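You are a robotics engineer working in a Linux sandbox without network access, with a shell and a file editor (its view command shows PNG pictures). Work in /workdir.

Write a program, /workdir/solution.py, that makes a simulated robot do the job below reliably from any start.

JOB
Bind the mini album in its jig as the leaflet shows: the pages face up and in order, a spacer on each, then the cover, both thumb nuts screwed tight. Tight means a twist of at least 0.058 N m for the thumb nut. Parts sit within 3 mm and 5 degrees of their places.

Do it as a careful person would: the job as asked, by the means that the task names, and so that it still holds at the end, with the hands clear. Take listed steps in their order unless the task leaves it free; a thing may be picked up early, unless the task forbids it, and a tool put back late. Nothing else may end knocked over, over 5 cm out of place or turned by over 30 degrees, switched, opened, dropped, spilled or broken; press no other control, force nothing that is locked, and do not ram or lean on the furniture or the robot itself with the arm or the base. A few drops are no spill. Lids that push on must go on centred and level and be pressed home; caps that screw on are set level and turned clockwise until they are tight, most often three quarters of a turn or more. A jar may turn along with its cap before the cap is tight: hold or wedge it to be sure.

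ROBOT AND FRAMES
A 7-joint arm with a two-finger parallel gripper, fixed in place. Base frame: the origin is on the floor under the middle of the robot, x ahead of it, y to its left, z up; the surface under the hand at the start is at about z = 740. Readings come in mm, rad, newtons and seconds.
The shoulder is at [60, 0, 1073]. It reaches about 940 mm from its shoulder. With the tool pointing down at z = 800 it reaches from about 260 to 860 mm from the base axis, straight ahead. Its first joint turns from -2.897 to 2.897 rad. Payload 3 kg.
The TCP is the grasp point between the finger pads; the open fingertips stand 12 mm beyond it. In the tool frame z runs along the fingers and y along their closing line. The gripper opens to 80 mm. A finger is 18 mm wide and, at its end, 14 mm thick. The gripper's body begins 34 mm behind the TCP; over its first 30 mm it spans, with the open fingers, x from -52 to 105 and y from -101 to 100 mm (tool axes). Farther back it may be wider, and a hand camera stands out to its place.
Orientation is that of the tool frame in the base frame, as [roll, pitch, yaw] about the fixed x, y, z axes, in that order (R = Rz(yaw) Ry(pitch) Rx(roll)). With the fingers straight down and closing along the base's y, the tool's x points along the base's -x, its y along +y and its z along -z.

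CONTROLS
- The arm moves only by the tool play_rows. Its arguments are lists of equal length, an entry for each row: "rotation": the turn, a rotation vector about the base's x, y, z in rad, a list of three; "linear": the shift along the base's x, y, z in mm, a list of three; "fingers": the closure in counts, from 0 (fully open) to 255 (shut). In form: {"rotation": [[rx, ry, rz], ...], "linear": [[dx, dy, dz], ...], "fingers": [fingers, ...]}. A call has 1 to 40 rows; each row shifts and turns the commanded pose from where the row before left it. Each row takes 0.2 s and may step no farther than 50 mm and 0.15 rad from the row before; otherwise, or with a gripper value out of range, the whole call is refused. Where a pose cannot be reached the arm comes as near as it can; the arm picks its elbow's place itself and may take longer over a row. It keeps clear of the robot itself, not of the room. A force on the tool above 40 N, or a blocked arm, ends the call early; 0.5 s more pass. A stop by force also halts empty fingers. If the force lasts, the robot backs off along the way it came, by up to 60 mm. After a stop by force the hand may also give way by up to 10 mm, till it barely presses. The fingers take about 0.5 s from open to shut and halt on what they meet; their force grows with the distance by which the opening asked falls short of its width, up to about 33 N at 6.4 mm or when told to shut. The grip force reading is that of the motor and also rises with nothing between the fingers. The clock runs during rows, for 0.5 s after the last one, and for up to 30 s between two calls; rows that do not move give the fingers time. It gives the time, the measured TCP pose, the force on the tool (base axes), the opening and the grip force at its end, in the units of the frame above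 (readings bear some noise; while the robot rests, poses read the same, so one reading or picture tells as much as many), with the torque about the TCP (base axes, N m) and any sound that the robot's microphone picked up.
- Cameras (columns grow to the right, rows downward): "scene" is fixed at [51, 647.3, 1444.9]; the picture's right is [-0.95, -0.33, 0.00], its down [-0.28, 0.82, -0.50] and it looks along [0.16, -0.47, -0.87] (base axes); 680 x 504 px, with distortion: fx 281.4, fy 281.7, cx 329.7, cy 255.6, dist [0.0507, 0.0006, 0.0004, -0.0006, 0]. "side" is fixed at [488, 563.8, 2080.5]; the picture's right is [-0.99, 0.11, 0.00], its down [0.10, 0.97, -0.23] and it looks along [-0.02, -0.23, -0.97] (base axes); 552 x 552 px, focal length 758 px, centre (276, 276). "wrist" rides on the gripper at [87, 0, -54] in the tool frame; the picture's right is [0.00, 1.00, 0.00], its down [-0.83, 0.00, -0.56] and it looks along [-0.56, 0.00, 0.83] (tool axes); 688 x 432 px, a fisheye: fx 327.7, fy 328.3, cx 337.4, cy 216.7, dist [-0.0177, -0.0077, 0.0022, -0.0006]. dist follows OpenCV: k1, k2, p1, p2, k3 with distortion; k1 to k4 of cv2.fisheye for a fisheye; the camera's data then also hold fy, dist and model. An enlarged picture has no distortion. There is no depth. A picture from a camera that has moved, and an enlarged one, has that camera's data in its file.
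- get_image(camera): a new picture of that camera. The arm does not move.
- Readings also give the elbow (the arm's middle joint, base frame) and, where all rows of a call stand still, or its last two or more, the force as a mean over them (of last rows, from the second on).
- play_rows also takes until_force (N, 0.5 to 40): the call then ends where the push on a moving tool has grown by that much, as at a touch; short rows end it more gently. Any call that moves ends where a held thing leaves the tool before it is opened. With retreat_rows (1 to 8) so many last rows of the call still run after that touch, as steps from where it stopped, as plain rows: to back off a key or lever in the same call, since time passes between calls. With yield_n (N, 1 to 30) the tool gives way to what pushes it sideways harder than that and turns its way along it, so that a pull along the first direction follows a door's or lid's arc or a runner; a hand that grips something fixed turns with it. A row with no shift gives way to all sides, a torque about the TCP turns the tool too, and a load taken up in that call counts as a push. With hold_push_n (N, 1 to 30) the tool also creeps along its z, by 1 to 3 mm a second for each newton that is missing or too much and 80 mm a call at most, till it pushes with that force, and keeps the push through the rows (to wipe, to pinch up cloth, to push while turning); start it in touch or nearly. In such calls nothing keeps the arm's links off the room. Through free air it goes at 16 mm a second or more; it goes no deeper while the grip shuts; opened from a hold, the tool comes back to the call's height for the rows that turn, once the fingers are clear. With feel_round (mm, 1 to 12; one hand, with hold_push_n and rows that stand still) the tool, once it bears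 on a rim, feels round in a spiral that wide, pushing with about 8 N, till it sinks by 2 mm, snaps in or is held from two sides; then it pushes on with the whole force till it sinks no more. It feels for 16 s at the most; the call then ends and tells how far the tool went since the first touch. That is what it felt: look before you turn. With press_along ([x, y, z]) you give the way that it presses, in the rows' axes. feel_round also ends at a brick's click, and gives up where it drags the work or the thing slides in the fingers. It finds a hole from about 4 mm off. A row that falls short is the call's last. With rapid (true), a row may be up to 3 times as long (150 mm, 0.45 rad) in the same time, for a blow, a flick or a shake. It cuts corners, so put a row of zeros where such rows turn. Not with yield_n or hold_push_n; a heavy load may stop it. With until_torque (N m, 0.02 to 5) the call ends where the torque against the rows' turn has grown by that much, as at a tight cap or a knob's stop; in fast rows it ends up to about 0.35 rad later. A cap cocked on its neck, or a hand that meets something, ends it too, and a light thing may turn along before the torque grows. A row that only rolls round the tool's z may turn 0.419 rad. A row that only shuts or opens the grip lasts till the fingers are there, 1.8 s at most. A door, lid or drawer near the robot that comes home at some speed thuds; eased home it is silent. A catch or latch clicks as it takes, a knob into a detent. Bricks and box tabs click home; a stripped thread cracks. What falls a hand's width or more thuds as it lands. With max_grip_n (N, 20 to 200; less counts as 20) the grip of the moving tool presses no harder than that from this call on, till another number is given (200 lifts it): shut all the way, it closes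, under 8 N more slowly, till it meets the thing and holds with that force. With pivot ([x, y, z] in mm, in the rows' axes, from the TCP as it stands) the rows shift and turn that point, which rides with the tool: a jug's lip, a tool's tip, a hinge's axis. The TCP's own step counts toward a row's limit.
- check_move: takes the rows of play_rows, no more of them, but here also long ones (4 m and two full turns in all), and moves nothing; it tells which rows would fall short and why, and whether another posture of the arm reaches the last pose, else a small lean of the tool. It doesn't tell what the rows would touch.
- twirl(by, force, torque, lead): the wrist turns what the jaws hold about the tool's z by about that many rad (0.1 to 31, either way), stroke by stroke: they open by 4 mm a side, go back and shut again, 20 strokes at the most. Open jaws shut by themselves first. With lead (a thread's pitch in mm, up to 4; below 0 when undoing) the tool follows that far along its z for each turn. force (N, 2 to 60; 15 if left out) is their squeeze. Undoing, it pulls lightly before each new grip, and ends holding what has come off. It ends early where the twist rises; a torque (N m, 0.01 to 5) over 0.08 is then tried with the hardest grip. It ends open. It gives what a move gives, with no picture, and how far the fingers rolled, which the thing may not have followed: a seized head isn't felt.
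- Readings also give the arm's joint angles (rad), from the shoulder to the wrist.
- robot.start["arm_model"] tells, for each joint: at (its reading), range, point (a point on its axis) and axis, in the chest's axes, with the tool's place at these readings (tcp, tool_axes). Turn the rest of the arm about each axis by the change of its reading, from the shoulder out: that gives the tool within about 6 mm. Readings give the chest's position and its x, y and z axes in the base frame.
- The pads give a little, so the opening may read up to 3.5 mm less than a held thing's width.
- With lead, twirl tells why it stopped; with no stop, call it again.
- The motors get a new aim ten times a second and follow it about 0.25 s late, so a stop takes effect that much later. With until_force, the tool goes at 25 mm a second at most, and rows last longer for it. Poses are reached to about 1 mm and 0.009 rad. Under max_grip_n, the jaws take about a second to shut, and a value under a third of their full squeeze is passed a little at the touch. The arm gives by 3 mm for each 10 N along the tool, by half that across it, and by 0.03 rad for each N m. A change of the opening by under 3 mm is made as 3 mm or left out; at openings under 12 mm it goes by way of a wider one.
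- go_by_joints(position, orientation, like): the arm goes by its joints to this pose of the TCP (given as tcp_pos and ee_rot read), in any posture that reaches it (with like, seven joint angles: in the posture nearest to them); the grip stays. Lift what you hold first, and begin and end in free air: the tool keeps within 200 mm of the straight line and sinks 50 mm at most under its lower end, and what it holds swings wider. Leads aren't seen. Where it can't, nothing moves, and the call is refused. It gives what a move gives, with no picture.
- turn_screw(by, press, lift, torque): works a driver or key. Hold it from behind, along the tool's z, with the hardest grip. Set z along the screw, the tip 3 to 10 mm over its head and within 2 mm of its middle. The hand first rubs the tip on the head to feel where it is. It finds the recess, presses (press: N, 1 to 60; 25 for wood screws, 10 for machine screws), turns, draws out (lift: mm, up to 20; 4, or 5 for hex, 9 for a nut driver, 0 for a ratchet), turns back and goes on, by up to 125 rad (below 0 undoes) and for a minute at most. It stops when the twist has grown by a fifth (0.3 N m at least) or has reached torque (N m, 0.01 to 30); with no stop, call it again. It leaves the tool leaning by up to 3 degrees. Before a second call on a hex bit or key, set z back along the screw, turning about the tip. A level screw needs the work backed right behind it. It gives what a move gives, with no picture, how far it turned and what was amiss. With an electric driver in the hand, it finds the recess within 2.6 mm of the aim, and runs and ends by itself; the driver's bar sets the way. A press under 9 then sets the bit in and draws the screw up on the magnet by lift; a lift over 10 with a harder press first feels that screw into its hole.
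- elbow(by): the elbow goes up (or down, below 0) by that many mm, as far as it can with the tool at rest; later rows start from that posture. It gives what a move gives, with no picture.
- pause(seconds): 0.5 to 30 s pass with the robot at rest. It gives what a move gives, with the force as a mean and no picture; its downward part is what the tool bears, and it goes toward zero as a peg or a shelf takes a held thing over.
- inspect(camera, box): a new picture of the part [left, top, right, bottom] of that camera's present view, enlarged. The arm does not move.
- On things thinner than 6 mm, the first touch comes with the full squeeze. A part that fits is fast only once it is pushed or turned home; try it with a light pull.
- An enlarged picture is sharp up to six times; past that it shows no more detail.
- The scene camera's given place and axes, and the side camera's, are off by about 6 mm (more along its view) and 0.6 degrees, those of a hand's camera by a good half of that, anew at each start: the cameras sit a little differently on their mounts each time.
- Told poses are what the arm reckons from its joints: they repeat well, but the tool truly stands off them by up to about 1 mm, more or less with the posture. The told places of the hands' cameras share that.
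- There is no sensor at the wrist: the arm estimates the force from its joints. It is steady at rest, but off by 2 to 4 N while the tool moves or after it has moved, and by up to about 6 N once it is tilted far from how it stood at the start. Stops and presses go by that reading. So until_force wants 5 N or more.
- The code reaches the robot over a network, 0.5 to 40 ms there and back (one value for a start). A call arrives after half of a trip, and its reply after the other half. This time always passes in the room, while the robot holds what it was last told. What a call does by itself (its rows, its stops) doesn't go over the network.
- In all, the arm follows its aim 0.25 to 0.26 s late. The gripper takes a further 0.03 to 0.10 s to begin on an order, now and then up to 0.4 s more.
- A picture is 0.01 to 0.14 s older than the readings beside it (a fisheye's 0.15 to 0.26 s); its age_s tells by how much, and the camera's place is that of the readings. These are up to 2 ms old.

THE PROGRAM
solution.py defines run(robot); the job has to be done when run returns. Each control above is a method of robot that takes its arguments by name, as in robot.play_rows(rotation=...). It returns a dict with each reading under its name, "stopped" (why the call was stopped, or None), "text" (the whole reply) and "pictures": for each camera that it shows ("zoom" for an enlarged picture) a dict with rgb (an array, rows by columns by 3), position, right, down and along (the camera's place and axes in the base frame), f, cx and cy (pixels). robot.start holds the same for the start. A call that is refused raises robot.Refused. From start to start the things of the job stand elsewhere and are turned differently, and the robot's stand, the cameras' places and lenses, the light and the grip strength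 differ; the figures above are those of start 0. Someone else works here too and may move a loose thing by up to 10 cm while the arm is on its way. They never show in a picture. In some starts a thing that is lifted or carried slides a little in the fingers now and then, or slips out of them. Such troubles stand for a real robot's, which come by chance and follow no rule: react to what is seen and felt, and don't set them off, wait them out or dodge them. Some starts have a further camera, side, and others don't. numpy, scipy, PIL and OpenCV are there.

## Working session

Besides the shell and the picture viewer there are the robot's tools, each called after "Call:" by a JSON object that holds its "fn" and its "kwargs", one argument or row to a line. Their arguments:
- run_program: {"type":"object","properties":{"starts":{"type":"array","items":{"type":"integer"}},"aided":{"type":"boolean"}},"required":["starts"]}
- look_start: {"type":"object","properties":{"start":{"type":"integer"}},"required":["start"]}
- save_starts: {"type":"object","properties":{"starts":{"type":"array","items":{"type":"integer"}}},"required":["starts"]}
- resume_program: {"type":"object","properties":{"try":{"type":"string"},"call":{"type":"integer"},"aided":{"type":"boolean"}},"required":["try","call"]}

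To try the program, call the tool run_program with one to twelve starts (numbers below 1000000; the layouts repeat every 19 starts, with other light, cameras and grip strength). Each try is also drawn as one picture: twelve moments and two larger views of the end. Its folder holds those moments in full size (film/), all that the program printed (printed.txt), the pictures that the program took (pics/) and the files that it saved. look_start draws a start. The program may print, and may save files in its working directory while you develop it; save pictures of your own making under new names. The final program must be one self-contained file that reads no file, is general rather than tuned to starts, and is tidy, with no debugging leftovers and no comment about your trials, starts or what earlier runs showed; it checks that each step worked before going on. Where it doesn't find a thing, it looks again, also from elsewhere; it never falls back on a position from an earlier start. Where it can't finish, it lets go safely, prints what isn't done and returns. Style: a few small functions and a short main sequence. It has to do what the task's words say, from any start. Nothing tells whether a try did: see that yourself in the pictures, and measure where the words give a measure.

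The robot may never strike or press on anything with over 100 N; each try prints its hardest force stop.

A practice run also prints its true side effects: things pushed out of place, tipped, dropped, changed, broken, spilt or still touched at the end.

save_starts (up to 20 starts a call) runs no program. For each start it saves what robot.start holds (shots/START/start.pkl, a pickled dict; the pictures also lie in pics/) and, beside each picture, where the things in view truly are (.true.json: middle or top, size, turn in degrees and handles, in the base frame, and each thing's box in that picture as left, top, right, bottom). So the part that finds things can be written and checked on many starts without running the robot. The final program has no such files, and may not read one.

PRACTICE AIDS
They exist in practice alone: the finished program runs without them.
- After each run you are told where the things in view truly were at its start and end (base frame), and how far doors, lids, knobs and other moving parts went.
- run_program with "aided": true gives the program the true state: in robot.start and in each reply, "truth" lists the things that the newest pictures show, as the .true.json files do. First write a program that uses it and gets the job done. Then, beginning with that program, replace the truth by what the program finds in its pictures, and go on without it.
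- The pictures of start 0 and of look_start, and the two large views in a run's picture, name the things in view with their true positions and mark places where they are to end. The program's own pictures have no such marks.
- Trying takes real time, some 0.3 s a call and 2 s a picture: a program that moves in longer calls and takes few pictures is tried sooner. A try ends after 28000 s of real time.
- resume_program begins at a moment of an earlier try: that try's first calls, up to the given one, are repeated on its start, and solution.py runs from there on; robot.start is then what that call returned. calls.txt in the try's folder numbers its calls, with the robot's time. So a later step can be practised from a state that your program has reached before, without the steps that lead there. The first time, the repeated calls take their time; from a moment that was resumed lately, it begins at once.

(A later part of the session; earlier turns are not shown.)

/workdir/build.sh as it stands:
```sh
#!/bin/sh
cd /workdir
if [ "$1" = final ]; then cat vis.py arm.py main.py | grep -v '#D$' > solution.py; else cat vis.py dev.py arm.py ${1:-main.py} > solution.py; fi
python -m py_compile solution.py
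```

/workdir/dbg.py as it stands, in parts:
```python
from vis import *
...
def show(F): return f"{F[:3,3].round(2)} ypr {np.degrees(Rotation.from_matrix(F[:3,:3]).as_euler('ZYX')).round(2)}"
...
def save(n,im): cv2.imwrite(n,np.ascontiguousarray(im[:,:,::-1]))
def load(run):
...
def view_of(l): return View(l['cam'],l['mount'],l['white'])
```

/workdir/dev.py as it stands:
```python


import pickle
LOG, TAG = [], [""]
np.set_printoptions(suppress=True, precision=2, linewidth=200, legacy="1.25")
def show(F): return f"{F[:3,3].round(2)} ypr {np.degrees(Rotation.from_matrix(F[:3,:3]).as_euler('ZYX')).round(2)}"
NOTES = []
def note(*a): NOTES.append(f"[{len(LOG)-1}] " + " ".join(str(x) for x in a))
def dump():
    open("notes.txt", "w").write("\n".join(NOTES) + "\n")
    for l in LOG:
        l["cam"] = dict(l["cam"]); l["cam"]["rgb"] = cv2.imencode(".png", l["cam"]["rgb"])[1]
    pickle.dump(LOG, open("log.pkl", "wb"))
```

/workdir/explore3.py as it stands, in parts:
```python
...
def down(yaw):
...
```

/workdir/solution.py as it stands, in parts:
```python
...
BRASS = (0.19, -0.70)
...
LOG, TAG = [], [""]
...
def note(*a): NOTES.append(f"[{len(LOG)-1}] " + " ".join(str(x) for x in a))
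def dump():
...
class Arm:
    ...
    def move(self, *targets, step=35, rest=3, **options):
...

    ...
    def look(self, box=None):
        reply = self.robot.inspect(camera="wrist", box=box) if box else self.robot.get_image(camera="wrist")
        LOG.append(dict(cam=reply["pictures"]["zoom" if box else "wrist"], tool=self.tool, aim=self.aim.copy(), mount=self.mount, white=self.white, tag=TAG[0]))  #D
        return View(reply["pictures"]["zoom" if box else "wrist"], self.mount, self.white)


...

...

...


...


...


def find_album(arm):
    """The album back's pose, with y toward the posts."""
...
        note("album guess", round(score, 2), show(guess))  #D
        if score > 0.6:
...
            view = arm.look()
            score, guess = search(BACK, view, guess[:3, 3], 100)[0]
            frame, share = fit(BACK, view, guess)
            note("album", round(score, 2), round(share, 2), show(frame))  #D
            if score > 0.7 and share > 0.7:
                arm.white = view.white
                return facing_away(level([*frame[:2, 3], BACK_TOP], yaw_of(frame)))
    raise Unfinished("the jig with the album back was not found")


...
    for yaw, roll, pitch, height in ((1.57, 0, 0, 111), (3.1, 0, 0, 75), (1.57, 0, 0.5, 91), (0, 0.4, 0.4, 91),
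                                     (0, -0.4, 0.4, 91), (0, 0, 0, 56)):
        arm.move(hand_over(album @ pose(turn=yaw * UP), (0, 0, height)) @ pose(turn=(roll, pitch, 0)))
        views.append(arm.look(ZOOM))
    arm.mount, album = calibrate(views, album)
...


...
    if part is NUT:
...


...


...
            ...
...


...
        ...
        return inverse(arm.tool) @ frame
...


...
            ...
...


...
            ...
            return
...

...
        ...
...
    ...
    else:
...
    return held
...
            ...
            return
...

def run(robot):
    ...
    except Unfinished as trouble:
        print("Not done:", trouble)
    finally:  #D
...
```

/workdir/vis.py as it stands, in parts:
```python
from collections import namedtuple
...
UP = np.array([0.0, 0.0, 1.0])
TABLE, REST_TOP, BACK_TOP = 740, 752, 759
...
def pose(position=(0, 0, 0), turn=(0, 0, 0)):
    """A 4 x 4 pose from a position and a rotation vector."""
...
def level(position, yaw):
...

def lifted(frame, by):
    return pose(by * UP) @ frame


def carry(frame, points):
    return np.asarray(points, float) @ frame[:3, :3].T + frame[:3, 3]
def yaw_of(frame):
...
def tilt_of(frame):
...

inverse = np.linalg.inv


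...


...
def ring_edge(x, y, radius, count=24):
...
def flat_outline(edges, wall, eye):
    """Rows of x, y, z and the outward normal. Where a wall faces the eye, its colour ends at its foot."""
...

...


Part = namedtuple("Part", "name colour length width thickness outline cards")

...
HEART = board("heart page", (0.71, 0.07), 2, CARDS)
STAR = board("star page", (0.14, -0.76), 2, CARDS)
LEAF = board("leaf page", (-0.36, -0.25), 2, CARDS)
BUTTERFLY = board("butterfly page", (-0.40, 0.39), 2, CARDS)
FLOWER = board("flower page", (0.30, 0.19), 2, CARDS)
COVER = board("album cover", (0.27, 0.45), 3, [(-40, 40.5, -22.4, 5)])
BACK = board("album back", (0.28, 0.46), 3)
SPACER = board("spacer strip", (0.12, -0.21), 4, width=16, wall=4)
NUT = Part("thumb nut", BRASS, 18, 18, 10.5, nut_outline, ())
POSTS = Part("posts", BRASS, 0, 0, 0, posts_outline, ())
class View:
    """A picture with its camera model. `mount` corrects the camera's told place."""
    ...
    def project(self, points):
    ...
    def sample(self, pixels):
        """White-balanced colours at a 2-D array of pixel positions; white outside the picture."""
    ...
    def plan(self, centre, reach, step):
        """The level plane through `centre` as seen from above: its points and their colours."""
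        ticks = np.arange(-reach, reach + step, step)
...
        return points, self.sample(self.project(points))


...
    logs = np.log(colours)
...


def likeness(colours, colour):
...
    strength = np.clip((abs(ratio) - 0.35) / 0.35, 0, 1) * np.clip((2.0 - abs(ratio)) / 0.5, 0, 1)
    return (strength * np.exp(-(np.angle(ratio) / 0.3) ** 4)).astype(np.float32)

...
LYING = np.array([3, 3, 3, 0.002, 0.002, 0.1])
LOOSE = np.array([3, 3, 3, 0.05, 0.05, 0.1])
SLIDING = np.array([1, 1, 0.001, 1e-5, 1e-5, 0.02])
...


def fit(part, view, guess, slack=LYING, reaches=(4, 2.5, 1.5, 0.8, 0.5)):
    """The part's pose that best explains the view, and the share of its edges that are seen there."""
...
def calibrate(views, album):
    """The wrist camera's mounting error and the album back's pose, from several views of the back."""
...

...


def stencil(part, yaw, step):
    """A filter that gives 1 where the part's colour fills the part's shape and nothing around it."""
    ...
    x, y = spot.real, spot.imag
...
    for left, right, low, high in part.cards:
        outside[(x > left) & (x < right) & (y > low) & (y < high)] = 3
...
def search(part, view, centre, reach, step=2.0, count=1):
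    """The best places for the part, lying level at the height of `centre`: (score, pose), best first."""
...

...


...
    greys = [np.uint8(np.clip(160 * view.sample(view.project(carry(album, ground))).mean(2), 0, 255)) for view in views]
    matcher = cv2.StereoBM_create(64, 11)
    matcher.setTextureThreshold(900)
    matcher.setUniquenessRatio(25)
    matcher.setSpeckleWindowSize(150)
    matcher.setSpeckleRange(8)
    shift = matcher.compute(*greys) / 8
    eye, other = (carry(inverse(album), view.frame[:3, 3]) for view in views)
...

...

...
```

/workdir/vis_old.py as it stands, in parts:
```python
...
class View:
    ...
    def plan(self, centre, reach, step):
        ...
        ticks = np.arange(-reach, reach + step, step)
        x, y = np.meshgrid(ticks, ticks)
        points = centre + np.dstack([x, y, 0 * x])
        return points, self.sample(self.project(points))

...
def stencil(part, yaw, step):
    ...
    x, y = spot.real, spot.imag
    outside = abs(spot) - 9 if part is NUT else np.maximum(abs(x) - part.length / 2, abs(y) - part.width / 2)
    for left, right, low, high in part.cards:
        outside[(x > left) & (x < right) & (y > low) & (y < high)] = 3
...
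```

```bash
cd /workdir && python --version && python - <<'E'
s=open('vis.py').read()
s=s.replace('''Part = namedtuple(''','''def nut_outline(eye):
    """The foot of the nut's wall on the near side and its chamfered top on the far side."""
    (ring,) = flat_outline(ring_edge(0, 0, 9, 48), 10.5, eye)
    slope = np.insert(ring[:, 3:], 2, 1, 1)
    hidden = ((eye - ring[:, :3]) * slope).sum(1) < 0
    ring[hidden, :3] += slope[hidden] * (-1.5, -1.5, 1.5)
    return [ring]


Part = namedtuple(''')
s=s.replace("10.5, partial(flat_outline, ring_edge(0, 0, 9, 48), 10.5), ())","10.5, nut_outline, ())")
s=s.replace('''inverse = np.linalg.inv
''','''inverse = np.linalg.inv


def grid(xs, ys, z=0.0):
    return np.dstack(np.broadcast_arrays(*np.meshgrid(xs, ys), z))
''')
s=s.replace('''        x, y = np.meshgrid(ticks, ticks)
        points = centre + np.dstack([x, y, 0 * x])
''','''        points = centre + grid(ticks, ticks)
''')
s=s.replace('''def likeness(colours, colour):
    """How much each colour has this hue and saturation (log R/G, log B/G), from 0 to 1."""
    logs = np.log(colours)
    ratio = (logs[..., 0] - logs[..., 1] + 1j * (logs[..., 2] - logs[..., 1])) / complex(*colour)
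''','''def chroma(colours):
    """log R/G + i log B/G, which is near zero on the bare table."""
    logs = np.log(colours)
    return logs[..., 0] - logs[..., 1] + 1j * (logs[..., 2] - logs[..., 1])


def likeness(colours, colour):
    """How much each colour has this hue and saturation, from 0 to 1."""
    ratio = chroma(colours) / complex(*colour)
''')
s=s.replace('''SLIDING = np.array([1, 1, 0.001, 1e-5, 1e-5, 0.02])
''','''SLIDING = np.array([1, 1, 0.001, 1e-5, 1e-5, 0.02])
THREADED = np.array([0.1, 0.1, 3, 0.05, 0.01, 0.005])
WIDE = (8, 4, 2.5, 1.5, 0.8, 0.5)
''')
s=s.replace('''def stencil(part, yaw, step):''','''def beyond(part, x, y):
    """How far these points of the part's frame lie outside its outline."""
    return np.hypot(x, y) - 9 if part is NUT else np.maximum(abs(x) - part.length / 2, abs(y) - part.width / 2)


def stencil(part, yaw, step):''')
s=s.replace("    outside = abs(spot) - 9 if part is NUT else np.maximum(abs(x) - part.length / 2, abs(y) - part.width / 2)\n","    outside = beyond(part, x, y)\n")
s+='''

def clutter(view, part, frame):
    """Points on the table round the part; where it is not bare, at the height of a page on its rest."""
    points, colours = view.plan(lifted(frame, -part.thickness / 2)[:3, 3], 130, 3)
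    x, y, _ = np.moveaxis(carry(inverse(frame), points), -1, 0)
    points[..., 2] = np.where((abs(chroma(colours)) > 0.15) & (beyond(part, x, y) > 7), BACK_TOP, TABLE)
    return points.reshape(-1, 3)


def leaflet_points(views, album):
    """Points on the leaflet that leans behind the jig, from its parallax between two views side by side."""
    ground = grid(np.arange(-800, 800, 2), np.arange(60, 760, 2))
    greys = [np.uint8(np.clip(160 * view.sample(view.project(carry(album, ground))).mean(2), 0, 255)) for view in views]
    matcher = cv2.StereoBM_create(64, 11)
    matcher.setTextureThreshold(900)
    matcher.setUniquenessRatio(25)
    matcher.setSpeckleWindowSize(150)
    matcher.setSpeckleRange(8)
    shift = matcher.compute(*greys) / 8
    eye, other = (carry(inverse(album), view.frame[:3, 3]) for view in views)
    cloud = (ground + (eye - ground) * (shift / (shift + np.linalg.norm(eye - other)))[..., None])[shift > 5][::10]
    if len(cloud) < 300:
        return np.zeros((0, 3))

    def sheet(x):
        return pose((0, x[0], 0), x[1] * UP) @ pose(turn=(x[2], 0, 0))

    best = least_squares(lambda x: carry(inverse(sheet(x)), cloud)[:, 2], (np.median(cloud[:, 1]), 0, np.pi / 2),
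                         loss="cauchy", f_scale=5, x_scale=(100, 1, 1)).x
    along, _, off = carry(inverse(sheet(best)), cloud).T
    left, right = np.percentile(along[abs(off) < 6], (1, 99))
    note("leaflet", best.round(2), round(left), round(right))  #D
    return carry(album @ sheet(best), grid(np.linspace(left - 5, right + 5, 50), np.arange(-20, 300, 8), 3)).reshape(-1, 3)
'''
s=s.replace('''def carry(frame, points):''','''def lifted(frame, by):
    return pose(by * UP) @ frame


def carry(frame, points):''')
open('vis.py','w').write(s)
E
cat > arm.py <<'E'


CROSSING = 835
FINGERTIP = 12
ZOOM = [184, 70, 494, 420]
HALF_TURN = pose(turn=np.pi * UP)
QUARTER_TURN = pose(turn=np.pi / 2 * UP)


class Slipped(Exception):
    """The held thing is no longer in the fingers."""


class Unfinished(Exception):
    """The job cannot be taken further."""


def hand_over(frame, offset=(0, 0, 0)):
    """The tool pose with the fingers pointing at the face of `frame` and closing along its y."""
    return frame @ pose(offset, (0, np.pi, 0))


def backed(tool, by):
    return tool @ pose(-by * UP)


def wrap(angle):
    return (angle + np.pi) % (2 * np.pi) - np.pi


def wrist_twist(tool):
    """About how far the last joint stands from the middle of its range at this tool pose."""
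    return wrap(yaw_of(tool) + np.pi - np.arctan2(tool[1, 3], tool[0, 3] - 60) - np.pi / 4)


def crowding(tool, opening, obstacles):
    """Grows steeply as the fingers, the hand, its camera or the wrist come near any of the points."""
    x, y, z = carry(inverse(tool), obstacles).T
    boxes = [(-9, 9, opening / 2, opening / 2 + 14, FINGERTIP), (-21, 21, -102, 102, -37), (-52, 0, -16, 16, -48),
             (0, 110, -25, 25, -51), (-45, 45, -45, 45, -120)]
    gaps = [np.max([back - x, x - front, inner - abs(y), abs(y) - outer, z - end], 0).min()
            for back, front, inner, outer, end in boxes]
    return np.exp(-np.array(gaps) / 6).sum()


def path(start, end, step, twist):
    """Poses along a straight line, turning the short way unless the wrist's `twist` leaves no room for it."""
    shift = end[:3, 3] - start[:3, 3]
    spin = wrap(yaw_of(end) - yaw_of(start))
    twist += spin + wrap(wrist_twist(end) - wrist_twist(start) - spin)
    spin += wrap(twist) - twist
    lean = Rotation.from_matrix((pose(turn=spin * UP) @ start)[:3, :3].T @ end[:3, :3]).as_rotvec()
    count = int(np.ceil(max(np.linalg.norm(shift) / step, (abs(spin) + np.linalg.norm(lean)) / 0.14) - 0.01))
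    poses = []
    for part in np.linspace(0, 1, count + 1)[1:]:
        poses.append(pose(turn=part * spin * UP) @ start @ pose(turn=part * lean))
        poses[-1][:3, 3] = start[:3, 3] + part * shift
    return poses


class Arm:
    """Keeps track of the commanded pose, the fingers and the wrist camera's corrections."""

    def __init__(self, robot):
        self.robot, self.reading = robot, robot.start
        self.aim, self.fingers, self.mount, self.white = self.tool, 0, np.eye(4), None

    @property
    def tool(self):
        return pose(self.reading["tcp_pos"], Rotation.from_euler("xyz", self.reading["ee_rot"]).as_rotvec())

    def play(self, poses, **options):
        """One row for each pose; False if the call ended early. What is rounded off a row goes into the next."""
        for first in range(0, len(poses), 40):
            shifts, turns = [], []
            for target in poses[first:first + 40]:
                shifts.append(np.round(target[:3, 3] - self.aim[:3, 3], 1))
                turns.append(np.round(Rotation.from_matrix(target[:3, :3] @ self.aim[:3, :3].T).as_rotvec(), 3))
                position = self.aim[:3, 3] + shifts[-1]
                self.aim = pose(turn=turns[-1]) @ self.aim
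                self.aim[:3, 3] = position
            self.reading = self.robot.play_rows(rotation=np.array(turns).tolist(), linear=np.array(shifts).tolist(),
                                                fingers=[self.fingers] * len(turns), **options)
            if self.reading["stopped"] or "out of reach" in self.reading["text"]:
                note("STOP", (self.reading["stopped"] or self.reading["text"].split("out of reach")[1])[:90], self.reading["tcp_pos"], self.reading["force"], self.reading["width"], self.reading["clock"])  #D
                self.aim = self.tool
                if "left the tool" in self.reading["text"]:
                    raise Slipped
                return False
        return True

    def move(self, *targets, step=35, rest=3, **options):
        """Goes through the targets. Coming to rest in free air, it draws its record of the aim toward the reading."""
        poses, twist = [], -self.reading["joint angles"][6] - np.pi / 4
        for start, end in zip((self.aim, *targets), targets):
            poses += path(start, end, step, twist)
        arrived = self.play(poses + [targets[-1]] * rest, **options)
        error = inverse(self.aim) @ self.tool
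        if rest and np.linalg.norm(error[:3, 3]) < 1.2:
            self.aim = self.aim @ pose(0.3 * error[:3, 3], 0.3 * Rotation.from_matrix(error[:3, :3]).as_rotvec())
        return arrived

    def travel(self, target, album):
        """Up over the posts, across in front of the leaflet, and down."""
        ends = [lifted(end, max(0, CROSSING - end[2, 3])) for end in (self.aim, target)]
        fronts = [pose(min(0, 30 - (inverse(album) @ end)[1, 3]) * album[:3, 1]) @ end for end in ends]
        return self.move(ends[0], step=12, rest=0) and self.move(*fronts, ends[1], target)

    def open(self, width=80):
        self.fingers = int(round(255 * (1 - min(width, 80) / 80)))
        self.play([self.aim] * 2)

    def shut(self, force=20):
        self.fingers = 255
        self.play([self.aim] * 2, max_grip_n=force)
        return self.reading["width"]

    def twirl(self, by, torque):
        """Screws what stands between the jaws; True if the twist rose to the torque."""
        self.reading = self.robot.twirl(by=by, lead=PITCH, torque=torque)
        self.aim, self.fingers = self.tool, int(255 * (1 - self.reading["width"] / 80))
        note("twirl", torque, self.reading["stopped"], self.reading.get("fingers rolled"), self.reading["tcp_pos"], self.reading["force"], self.reading["width"], self.reading["joint angles"][6], "CRACK" * ("crack" in self.reading["text"]))  #D
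        if "hold nothing" in self.reading["text"]:
            raise Slipped
        return "rose to the torque" in self.reading["text"]

    def look(self, box=None):
        reply = self.robot.inspect(camera="wrist", box=box) if box else self.robot.get_image(camera="wrist")
        LOG.append(dict(cam=reply["pictures"]["zoom" if box else "wrist"], tool=self.tool, aim=self.aim.copy(), mount=self.mount, white=self.white, tag=TAG[0]))  #D
        return View(reply["pictures"]["zoom" if box else "wrist"], self.mount, self.white)
E
cat > main.py <<'E'


ORDER = [HEART, SPACER, STAR, SPACER, LEAF, SPACER, BUTTERFLY, SPACER, FLOWER, SPACER, COVER]
VIEWPOINTS = [(0, 0.5), (120, 0.15), (-120, 0.15), (0, -0.2), (-120, 0.5), (120, 0.5)]
BENCH_SIDE = 348
TIGHT, TIGHT_ENOUGH = 0.11, 0.075


@dataclass
class Bench:
    """The album back's pose, points on the fixed things around it, and the height of the stack."""
    album: np.ndarray
    fixtures: np.ndarray
    height: float = 0

    def seat(self, part, bottom=None, x=0):
        """The part's pose on the posts, with its underside on the stack or `bottom` above the album back."""
        y = POST_Y if part in (SPACER, NUT) else 0
        return self.album @ pose((x, y, part.thickness + (self.height if bottom is None else bottom)))

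    def obstacles(self):
        stack = grid(np.linspace(-70, 70, 20), np.linspace(-29, 29, 9), self.height).reshape(-1, 3)
        posts = grid([x + side for x in (-POST_X, POST_X) for side in (-7, 7)], (POST_Y - 7, POST_Y + 7), POST_TOP + 4)
        return np.vstack([self.fixtures, carry(self.album, stack), *carry(self.album, posts)])


def overview(album, x, lean):
    """A tool pose high above the bench; with a lean of 0.5 the camera looks straight down."""
    return hand_over(album @ QUARTER_TURN, (-40, -x, 290)) @ pose(turn=(0, lean, 0))


def facing_away(frame):
    return frame if frame[:3, 1] @ frame[:3, 3] > 0 else frame @ HALF_TURN


def first_views(arm):
    """The pictures of the start, then new ones with the hand raised and turned."""
    yield from map(View, arm.robot.start["pictures"].values())
    for turn in (0, -1.3, 2.6):
        arm.move(lifted(arm.aim, 30) @ pose(turn=turn * UP))
        yield arm.look()
        yield View(arm.robot.get_image(camera="scene")["pictures"]["scene"])


def find_album(arm):
    """The album back's pose, with y toward the posts."""
    for view in first_views(arm):
        score, guess = search(BACK, view, np.array([250, 0, BACK_TOP]), 700, 4)[0]
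        note("album guess", round(score, 2), show(guess))  #D
        if score > 0.6:
            arm.move(overview(facing_away(guess), *VIEWPOINTS[0]))
            view = arm.look()
            score, guess = search(BACK, view, guess[:3, 3], 100)[0]
            frame, share = fit(BACK, view, guess)
            note("album", round(score, 2), round(share, 2), show(frame))  #D
            if score > 0.7 and share > 0.7:
                arm.white = view.white
                return facing_away(level([*frame[:2, 3], BACK_TOP], yaw_of(frame)))
    raise Unfinished("the jig with the album back was not found")


def survey(arm):
    """Finds the album, calibrates the wrist camera on it and measures what the hand must keep clear of."""
    album, views, pair = find_album(arm), [], []
    for x in (-40, 40):
        arm.move(overview(album, x, -0.2))
        pair.append(arm.look())
    for yaw, roll, pitch, height in ((1.57, 0, 0, 111), (3.1, 0, 0, 75), (1.57, 0, 0.5, 91), (0, 0.4, 0.4, 91),
                                     (0, -0.4, 0.4, 91), (0, 0, 0, 56)):
        arm.move(hand_over(album @ pose(turn=yaw * UP), (0, 0, height)) @ pose(turn=(roll, pitch, 0)))
        views.append(arm.look(ZOOM))
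    arm.mount, album = calibrate(views, album)
    album, share = fit(POSTS, views[-1], album, SLIDING, (2, 1, 0.5))
    note("mount", show(arm.mount), "album", show(album), round(share, 2))  #D
    if share < 0.4:
        raise Unfinished("the posts of the album back were not found")
    for view in pair:
        view.mount = arm.mount
    side = grid(np.arange(-300, 400, 10), np.arange(-20, 260, 10), BENCH_SIDE).reshape(-1, 3)[:, (2, 0, 1)]
    return Bench(album, np.vstack([leaflet_points(pair, album), carry(album, side)]))


def opening_for(part):
    return part.width + (4 if part is SPACER else 10)


def holds(part, frame):
    """The ways to take the part, plainest first: its pose, and the tool's pose in its frame."""
    if part is NUT:
        return [(frame @ pose(turn=yaw * UP), hand_over(pose(6.5 * UP)) @ pose(turn=(0, lean, 0)))
                for lean in (0, -0.25, 0.25, -0.4, 0.4) for yaw in np.radians(np.arange(0, 360, 15))]
    return [(frame, hand_over(turn, (x, 0, FINGERTIP - 3.5))) for x in (0, -18, 18) for turn in (np.eye(4), HALF_TURN)]


def drawback(part, frame, hold, obstacles, failed):
    """What speaks against a hold: little room, a lean or an offset, the wrist's limit, an earlier failure."""
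    tool = frame @ hold
    awkward = 1.5 * tilt_of(hold) + abs(hold[0, 3]) / 40 + 0.2 * (hold[1, 1] < 0) + 0.02 * abs(wrist_twist(tool) + 1)
    tried = sum(np.linalg.norm((tool - other)[:3, 3]) < 10 and abs(tool - other)[:3, :3].max() < 0.3 for other in failed)
    return crowding(tool, opening_for(part), obstacles) + awkward + 5 * (abs(wrist_twist(tool)) > 2.7) + 3 * tried


def sightings(view, bench, part):
    """The poses of loose parts of this kind that the view shows."""
    centre = np.array([*carry(bench.album, (0, -20, 0))[:2], (TABLE if part is NUT else REST_TOP) + part.thickness])
    posts = view.project(carry(bench.album, [(x, POST_Y, POST_TOP) for x in (-POST_X, POST_X)]))
    for score, guess in search(part, view, centre, 440, count=7 if part in (SPACER, NUT) else 2):
        if part is NUT or part is SPACER and guess[:3, 1] @ bench.album[:3, 1] < 0:
            guess = guess @ HALF_TURN
        frame, share = fit(part, view, guess)
        note("  seen", round(score, 2), round(share, 2), carry(inverse(bench.album), frame[:3, 3]).round())  #D
        on_post = np.linalg.norm(view.project(frame[:3, 3]) - posts, axis=1).min() < 10
        if score > 0.4 and share > 0.6 and not on_post:
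            yield frame, share


def grasp(arm, bench, part, frame, hold):
    """Looks at the part from close by and takes it; gives its pose in the tool frame, or None."""
    if not arm.travel(backed(frame @ hold, 62), bench.album):
        return None
    frame, share = fit(part, arm.look(ZOOM), frame, LYING if part is NUT else LOOSE, WIDE)
    note("close", part.name, round(share, 2), show(frame), "twist", round(wrist_twist(arm.aim), 2), arm.reading["joint angles"][6])  #D
    if share < 0.6:
        return None
    grip = frame @ hold
    arm.open(opening_for(part))
    arm.move(backed(grip, 30), grip, step=3, until_force=8)
    note("at grip", (arm.tool - grip)[:3, 3].round(1), arm.reading["force"])  #D
    if np.linalg.norm((arm.tool - grip)[:3, 3]) < 2.7 and abs(arm.shut() - part.width) < 3:
        return inverse(arm.tool) @ frame
    note("GRASP FAILED", arm.reading["width"])  #D
    arm.open(opening_for(part))
    arm.move(backed(grip, 62), step=12)
    arm.open()
    return None


def fetch(arm, bench, part, known=None):
    """Takes the part from its known pose, or looks for it from one viewpoint after another."""
    held, failed = None if known is None else grasp(arm, bench, part, *holds(part, known)[0]), []
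    for viewpoint in 2 * VIEWPOINTS:
        if held is not None:
            return held
        arm.travel(overview(bench.album, *viewpoint), bench.album)
        view, options = arm.look(), []
        for place, share in sightings(view, bench, part):
            obstacles = np.vstack([bench.obstacles(), clutter(view, part, place)])
            options += [(drawback(part, *option, obstacles, failed) + 8 * (1 - share), *option) for option in holds(part, place)]
        if options and min(cost for cost, _, _ in options) < 15:
            cost, frame, hold = min(options, key=lambda option: option[0])
            note("hold", round(cost, 2), show(inverse(bench.album) @ frame), "lean", round(tilt_of(hold), 2), hold[0, 3], hold[1, 1])  #D
            held = grasp(arm, bench, part, frame, hold)
            failed.append(frame @ hold)
    raise Unfinished(f"no {part.name} could be found and taken")


def in_hand(arm, part, held, view):
    """The part's pose in the tool frame as the view shows it."""
    frame, share = fit(part, view, arm.tool @ held, LYING if part is NUT else LOOSE)
    arm.seen = frame, share  #D
    if arm.reading["width"] < part.width - 4:
        raise Slipped
    return inverse(arm.tool) @ frame


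def put_down(arm, bench, part, place, held):
    arm.travel(lifted(place, 10) @ inverse(held), bench.album)
    arm.move(lifted(place, -1) @ inverse(held), step=1.5, until_force=6)


def hole_places(part, frame):
    return carry(frame, [(x, 0 if part is SPACER else POST_Y, 0) for x in (-POST_X, POST_X)])


def thread_on(arm, bench, part, held):
    """Lowers the part over the posts in stages, aiming anew where it shifts or catches below the threads."""
    origin = arm.tool @ held
    levels = [POST_TOP + 3, POST_TOP - 3.5, THREAD_FOOT + 2, max(THREAD_FOOT - 3.5, bench.height - 1)]
    arm.travel(lifted(bench.seat(part, levels[0]), 3) @ inverse(held), bench.album)
    stage = misses = 0
    while stage < len(levels) and misses < 10:
        spread = 0.4 * (misses > 0) * np.array([np.cos(2.4 * misses), np.sin(2.4 * misses), 0])
        target = bench.seat(part, levels[stage]) @ pose(spread * (stage < 2) + (0.2 * (stage > 1), 0, 0))
        arm.move(target @ inverse(held), step=3)
        view = arm.look(ZOOM)
        held = in_hand(arm, part, held, view)
        error = hole_places(part, arm.tool @ held) - hole_places(part, target)
        posts, share = fit(POSTS, view, bench.album, SLIDING, (2, 1, 0.5))
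        note("  level", levels[stage], "err", (error @ bench.album[:3, :3]).round(2).tolist(), "q", round(arm.seen[1], 2), "posts", ((inverse(bench.album) @ posts @ pose((0, 21, 0)))[:2, 3] - (0, 21)).round(2), round(share, 2), "off", (hole_places(part, inverse(posts) @ arm.tool @ held)[:, :2] - [(-45, 21), (45, 21)]).round(2).tolist(), "F", arm.reading["force"][2], "held", held[:3, 3].round(1))  #D
        if stage > 0 and share > 0.45 and part is not STAR:
            bench.album = posts
        if error[:, 2].max() < (1.9 if stage else 1.2) and (stage or abs(error).max() < 1.2):
            stage += 1
        else:
            stage, misses = 1 if stage > 1 else 0, misses + 1
    if stage == 0:
        put_down(arm, bench, part, origin, held)
    elif stage == len(levels):
        floor = max(PIN_TOP, bench.height + 4 * (part is SPACER))
        bottom = max(bench.height, floor + 1 + FINGERTIP - held[2, 3] - part.thickness)
        arm.move(bench.seat(part, min(bottom, levels[-1])) @ inverse(held), step=3, until_force=8)


def look_on_posts(arm, bench, part, x=0):
    """The part's pose if it is on the posts, else None, and whether it is down on the stack."""
    arm.travel(hand_over(bench.album @ QUARTER_TURN, (0, -x, 111)), bench.album)
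    arm.open()
    view, seat = arm.look(ZOOM), bench.seat(part, x=x)
    fits = [fit(part, view, lifted(seat, rise), THREADED) for rise in np.arange(0, POST_TOP - bench.height, 5)]
    frame, share = max(fits, key=lambda result: result[1])
    note("PLACED", part.name, show(inverse(seat) @ frame), [round(q, 2) for f, q in fits], arm.reading["clock"])  #D
    if share < (0.3 if part is NUT else 0.55):
        return None, False
    return frame, abs(frame[2, 3] - seat[2, 3]) < 2.5 and tilt_of(frame) < 0.08


def add_layer(arm, bench, part):
    hanging = None
    TAG[0] = f"{part.name} {bench.height}"  #D
    for _ in range(6):
        with suppress(Slipped):
            thread_on(arm, bench, part, fetch(arm, bench, part, hanging))
        arm.open(part.width + 6)
        hanging, seated = look_on_posts(arm, bench, part)
        if seated:
            bench.height += part.thickness
            return
    raise Unfinished(f"the {part.name} is not down on the posts")


def bring_nut(arm, bench, tip):
    """Brings a nut over the post's tip; one that is askew in the fingers is set on the cover and taken again."""
    upright, known = inverse(holds(NUT, tip)[0][1]), None
    for _ in range(4):
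        held = fetch(arm, bench, NUT, known)
        arm.travel(lifted(tip, 6) @ inverse(held), bench.album)
        seen = in_hand(arm, NUT, held, arm.look(ZOOM))
        note("nut in hand", show(inverse(upright) @ held), show(inverse(upright) @ seen), round(arm.seen[1], 2))  #D
        if tilt_of(held) < 0.1 and np.linalg.norm((seen - held)[:3, 3]) < 1.8:
            break
        known = bench.album @ pose((0, -8, bench.height + NUT.thickness))
        put_down(arm, bench, NUT, known, seen)
        arm.open(opening_for(NUT))
        arm.move(lifted(arm.aim, 30), step=12)
        arm.open()
    else:
        raise Unfinished("a thumb nut could not be taken straight")
    return held


def screw_down(arm):
    """Turns the nut until two tries in a row end at the torque."""
    arm.shut(200)
    stops = 0
    for torque in 5 * [TIGHT] + 2 * [TIGHT_ENOUGH]:
        stops = stops + 1 if arm.twirl(2 if stops else 20, torque) else 0
        if stops == 2:
            return True
    return False


def add_nut(arm, bench, x):
    TAG[0] = f"nut {x}"  #D
    tight, standing = False, None
    for _ in range(5):
        with suppress(Slipped):
            if standing is None:
                tip = bench.seat(NUT, POST_TOP, x)
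                grip = lifted(tip, -3.5) @ inverse(bring_nut(arm, bench, tip))
            else:
                grip = standing @ holds(NUT, standing)[0][1]
                arm.travel(lifted(grip, 20), bench.album)
                arm.open(opening_for(NUT))
            arm.move(grip, step=1.5)
            note("on tip", (arm.tool - grip)[:3, 3].round(1), arm.reading["force"])  #D
            tight = screw_down(arm)
        arm.open(opening_for(NUT))
        standing, seated = look_on_posts(arm, bench, NUT, x)
        if tight and seated:
            return
    raise Unfinished("a thumb nut is not screwed down tight")


def run(robot):
    arm = Arm(robot)
    try:
        bench = survey(arm)
        for part in ORDER:
            add_layer(arm, bench, part)
        for x in (-POST_X, POST_X):
            add_nut(arm, bench, x)
        note("DONE", arm.reading["clock"])  #D
    except Unfinished as trouble:
        print("Not done:", trouble)
    finally:  #D
        dump()  #D
E
sed -i 's/^from collections import namedtuple$/from collections import namedtuple\nfrom contextlib import suppress\nfrom dataclasses import dataclass/; s/^POST_X, POST_Y, POST_TOP, THREAD_FOOT, PIN_TOP = 45, 21, 41, 32, 7$/POST_X, POST_Y, POST_TOP, THREAD_FOOT, PIN_TOP, PITCH = 45, 21, 41, 32, 7, 0.8/' vis.py
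sed -i 's/^from vis import \*$/from vis import *\nimport vis; vis.note=print/' dbg.py
./build.sh && wc -l solution.py && cat > t20.py <<'E'
from dbg import *
import solution as S, glob, time
S.note=lambda *a: print(*a)
for d in sorted(glob.glob('runs/015_*')):
    print(d)
    L=load(d[5:]); album=pickle.load(open(d+'/album.pkl','rb'))
    V=lambda l: S.View(l['cam'],l['mount'],l['white'])
    side = S.grid(np.arange(-300, 400, 10), np.arange(-20, 260, 10), S.BENCH_SIDE).reshape(-1, 3)[:, (2, 0, 1)]
    bench=S.Bench(album,np.vstack([S.leaflet_points([V(L[8]),V(L[9])],album),carry(album,side)]),33)
    for k in (7,10):
      view=V(L[k])
      for part in (S.NUT,S.FLOWER)[:1+(k==7)]:
        t=time.time(); S.note=lambda *a: None
        for place,share in S.sightings(view,bench,part):
            obs=np.vstack([bench.obstacles(),S.clutter(view,part,place)])
            o=sorted([(S.drawback(part,*op,obs,[]),*op) for op in S.holds(part,place)],key=lambda o:o[0])
            print('  ',k,part.name,round(share,2),carry(inverse(album),place[:3,3]).round(),[(round(float(c),2),round(np.degrees(yaw_of(inverse(album)@f))),round(float(h[0,2]),2),float(h[0,3])) for c,f,h in o[:3]],round(time.time()-t,1))
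        S.note=lambda *a: print(*a)
E
python t20.py
```

```text
Python 3.13.15
762 solution.py
runs/015_start22
leaflet [144.27   0.08   1.05] -242 192
   7 thumb nut 1.0 [18. 59. -9.] [(1.47, 95, -0.25, 0.0), (1.56, 95, -0.39, 0.0), (1.82, 80, -0.25, 0.0)] 0.1
   7 thumb nut 1.0 [ -2. 241.  -7.] [(1.99, -86, 0.39, 0.0), (3.97, -101, 0.39, 0.0), (8.63, -71, 0.39, 0.0)] 0.2
   7 flower page 0.92 [-242.   43.   -4.] [(0.88, 9, 0.0, 0.0), (0.98, 9, 0.0, -18.0), (1.09, 9, -0.0, 0.0)] 1.0
   10 thumb nut 0.65 [18. 57. -8.] [(1.42, 90, -0.25, 0.0), (1.59, 90, -0.39, 0.0), (1.63, 90, 0.0, 0.0)] 0.1
   10 thumb nut 1.0 [-31. 251.  -6.] [(1.77, -94, 0.39, 0.0), (3.44, -109, 0.39, 0.0), (7.02, -79, 0.39, 0.0)] 0.2
runs/015_start26
leaflet [186.23  -0.12   1.04] -185 237
   7 thumb nut 1.0 [-17.  84.  -9.] [(0.85, -80, 0.0, 0.0), (0.86, 100, 0.0, 0.0), (1.01, 85, 0.0, 0.0)] 0.1
   7 thumb nut 1.0 [308. -41.  -8.] [(1.84, -1, 0.25, 0.0), (2.24, -1, 0.39, 0.0), (2.58, 14, 0.25, 0.0)] 0.2
   7 flower page 0.99 [-229.  -11.   -3.] [(0.39, 1, -0.0, 0.0), (0.68, 1, 0.0, 18.0), (0.86, 1, -0.0, -18.0)] 0.9
   10 thumb nut 1.0 [-17.  83.  -8.] [(0.77, -81, 0.0, 0.0), (0.86, 99, 0.0, 0.0), (0.88, 84, 0.0, 0.0)] 0.1
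   10 thumb nut 1.0 [309. -41.  -9.] [(2.05, 3, 0.25, 0.0), (2.43, 3, 0.39, 0.0), (2.58, -12, 0.25, 0.0)] 0.2
   10 thumb nut 1.0 [ 42. 298.  -6.] [(1.87, -109, 0.39, 0.0), (1.92, -94, 0.39, 0.0), (2.23, -79, 0.39, 0.0)] 0.3
runs/015_start31
leaflet [142.34  -0.05   1.05] -299 126
   7 thumb nut 1.0 [-52.  98.  -8.] [(1.08, 90, 0.0, 0.0), (1.22, 75, 0.0, 0.0), (1.36, 105, 0.0, 0.0)] 0.1
   7 thumb nut 0.98 [165. 201.  -8.] [(1.86, -121, 0.39, 0.0), (2.02, -151, 0.25, 0.0), (2.14, -136, 0.39, 0.0)] 0.2
   7 flower page 0.99 [-238.   32.   -3.] [(0.37, -2, -0.0, 0.0), (0.89, -2, -0.0, 18.0), (0.9, -2, -0.0, -18.0)] 0.9
   10 thumb nut 1.0 [-52.  97.  -7.] [(0.91, 88, 0.0, 0.0), (1.1, 73, 0.0, 0.0), (1.13, 103, 0.0, 0.0)] 0.1
   10 thumb nut 1.0 [164. 199.  -7.] [(1.89, -129, 0.39, 0.0), (2.25, -114, 0.39, 0.0), (3.11, -159, 0.25, 0.0)] 0.2
runs/015_start35
leaflet [197.65   0.2    1.05] -257 171
   7 thumb nut 1.0 [-86.  94.  -8.] [(0.58, 75, 0.0, 0.0), (0.66, 90, 0.0, 0.0), (0.94, 105, 0.0, 0.0)] 0.1
   7 thumb nut 1.0 [ 34. 111.  -8.] [(0.75, -123, 0.0, 0.0), (0.8, -138, 0.0, 0.0), (0.86, -108, 0.0, 0.0)] 0.2
   7 flower page 0.93 [-229.   28.   -4.] [(0.2, 14, 0.0, 0.0), (0.41, 14, -0.0, 0.0), (0.68, 14, 0.0, 18.0)] 0.9
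   10 thumb nut 1.0 [ 35. 111.  -8.] [(0.75, -121, 0.0, 0.0), (0.76, -136, 0.0, 0.0), (0.93, -106, 0.0, 0.0)] 0.1
   10 thumb nut 1.0 [-85.  92.  -7.] [(0.51, 75, 0.0, 0.0), (0.64, 90, 0.0, 0.0), (0.76, 105, 0.0, 0.0)] 0.2
   10 thumb nut 1.0 [-54. 311.  -5.] [(1.79, -91, 0.39, 0.0), (2.47, -106, 0.39, 0.0), (6.79, -76, 0.39, 0.0)] 0.3
runs/015_start36
leaflet [173.82   0.19   1.04] -200 218
   7 thumb nut 1.0 [-106.   61.   -8.] [(0.55, 105, 0.0, 0.0), (0.63, 90, 0.0, 0.0), (0.9, 120, 0.0, 0.0)] 0.1
   7 flower page 0.82 [-214.   61.   -4.] [(2.06, -11, -0.0, 18.0), (2.5, -11, -0.0, 0.0), (3.03, -11, -0.0, -18.0)] 0.9
   10 thumb nut 1.0 [-105.   61.   -7.] [(0.51, 105, 0.0, 0.0), (0.64, 90, 0.0, 0.0), (0.8, 120, 0.0, 0.0)] 0.1
   10 thumb nut 1.0 [  6. 299.  -6.] [(1.84, -90, 0.39, 0.0), (2.44, -105, 0.39, 0.0), (6.85, -75, 0.39, 0.0)] 0.2
   10 thumb nut 0.6 [-104.  -38.   -8.] [(0.67, 30, 0.0, 0.0), (0.8, 15, 0.0, 0.0), (0.97, -165, 0.0, 0.0)] 0.2
```

```bash
cd /workdir && cat > t21.py <<'E'
from dbg import *
import solution as S
rows=[]
for run,nuts in (('015_start22',[(106,447),(230,586)]),('015_start36',[(458,446)]),('015_start26',[(642,118)])):
    L=load(run)
    for n in nuts:
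        row=[]
        for k in range(7,12):
            v=view_of(L[k]); c=np.array([*n,750.5])
            P,col=v.plan(c,25,0.5)
            like=likeness(col,BRASS)
            sc,g=search(NUT,v,c,40)[0]; f,s=fit(NUT,v,g)
            im=np.hstack([np.clip(col*190,0,255),np.dstack([like*255]*3)]).astype(np.uint8)
            im=cv2.resize(im,None,fx=1.8,fy=1.8); cv2.putText(im,f"{sc:.2f} {s:.2f}",(3,14),0,0.5,(255,0,0),1); row.append(im)
        rows.append(np.hstack(row))
save('v/a.png',np.vstack(rows))
E
python t21.py
```

```text
(no output)
```

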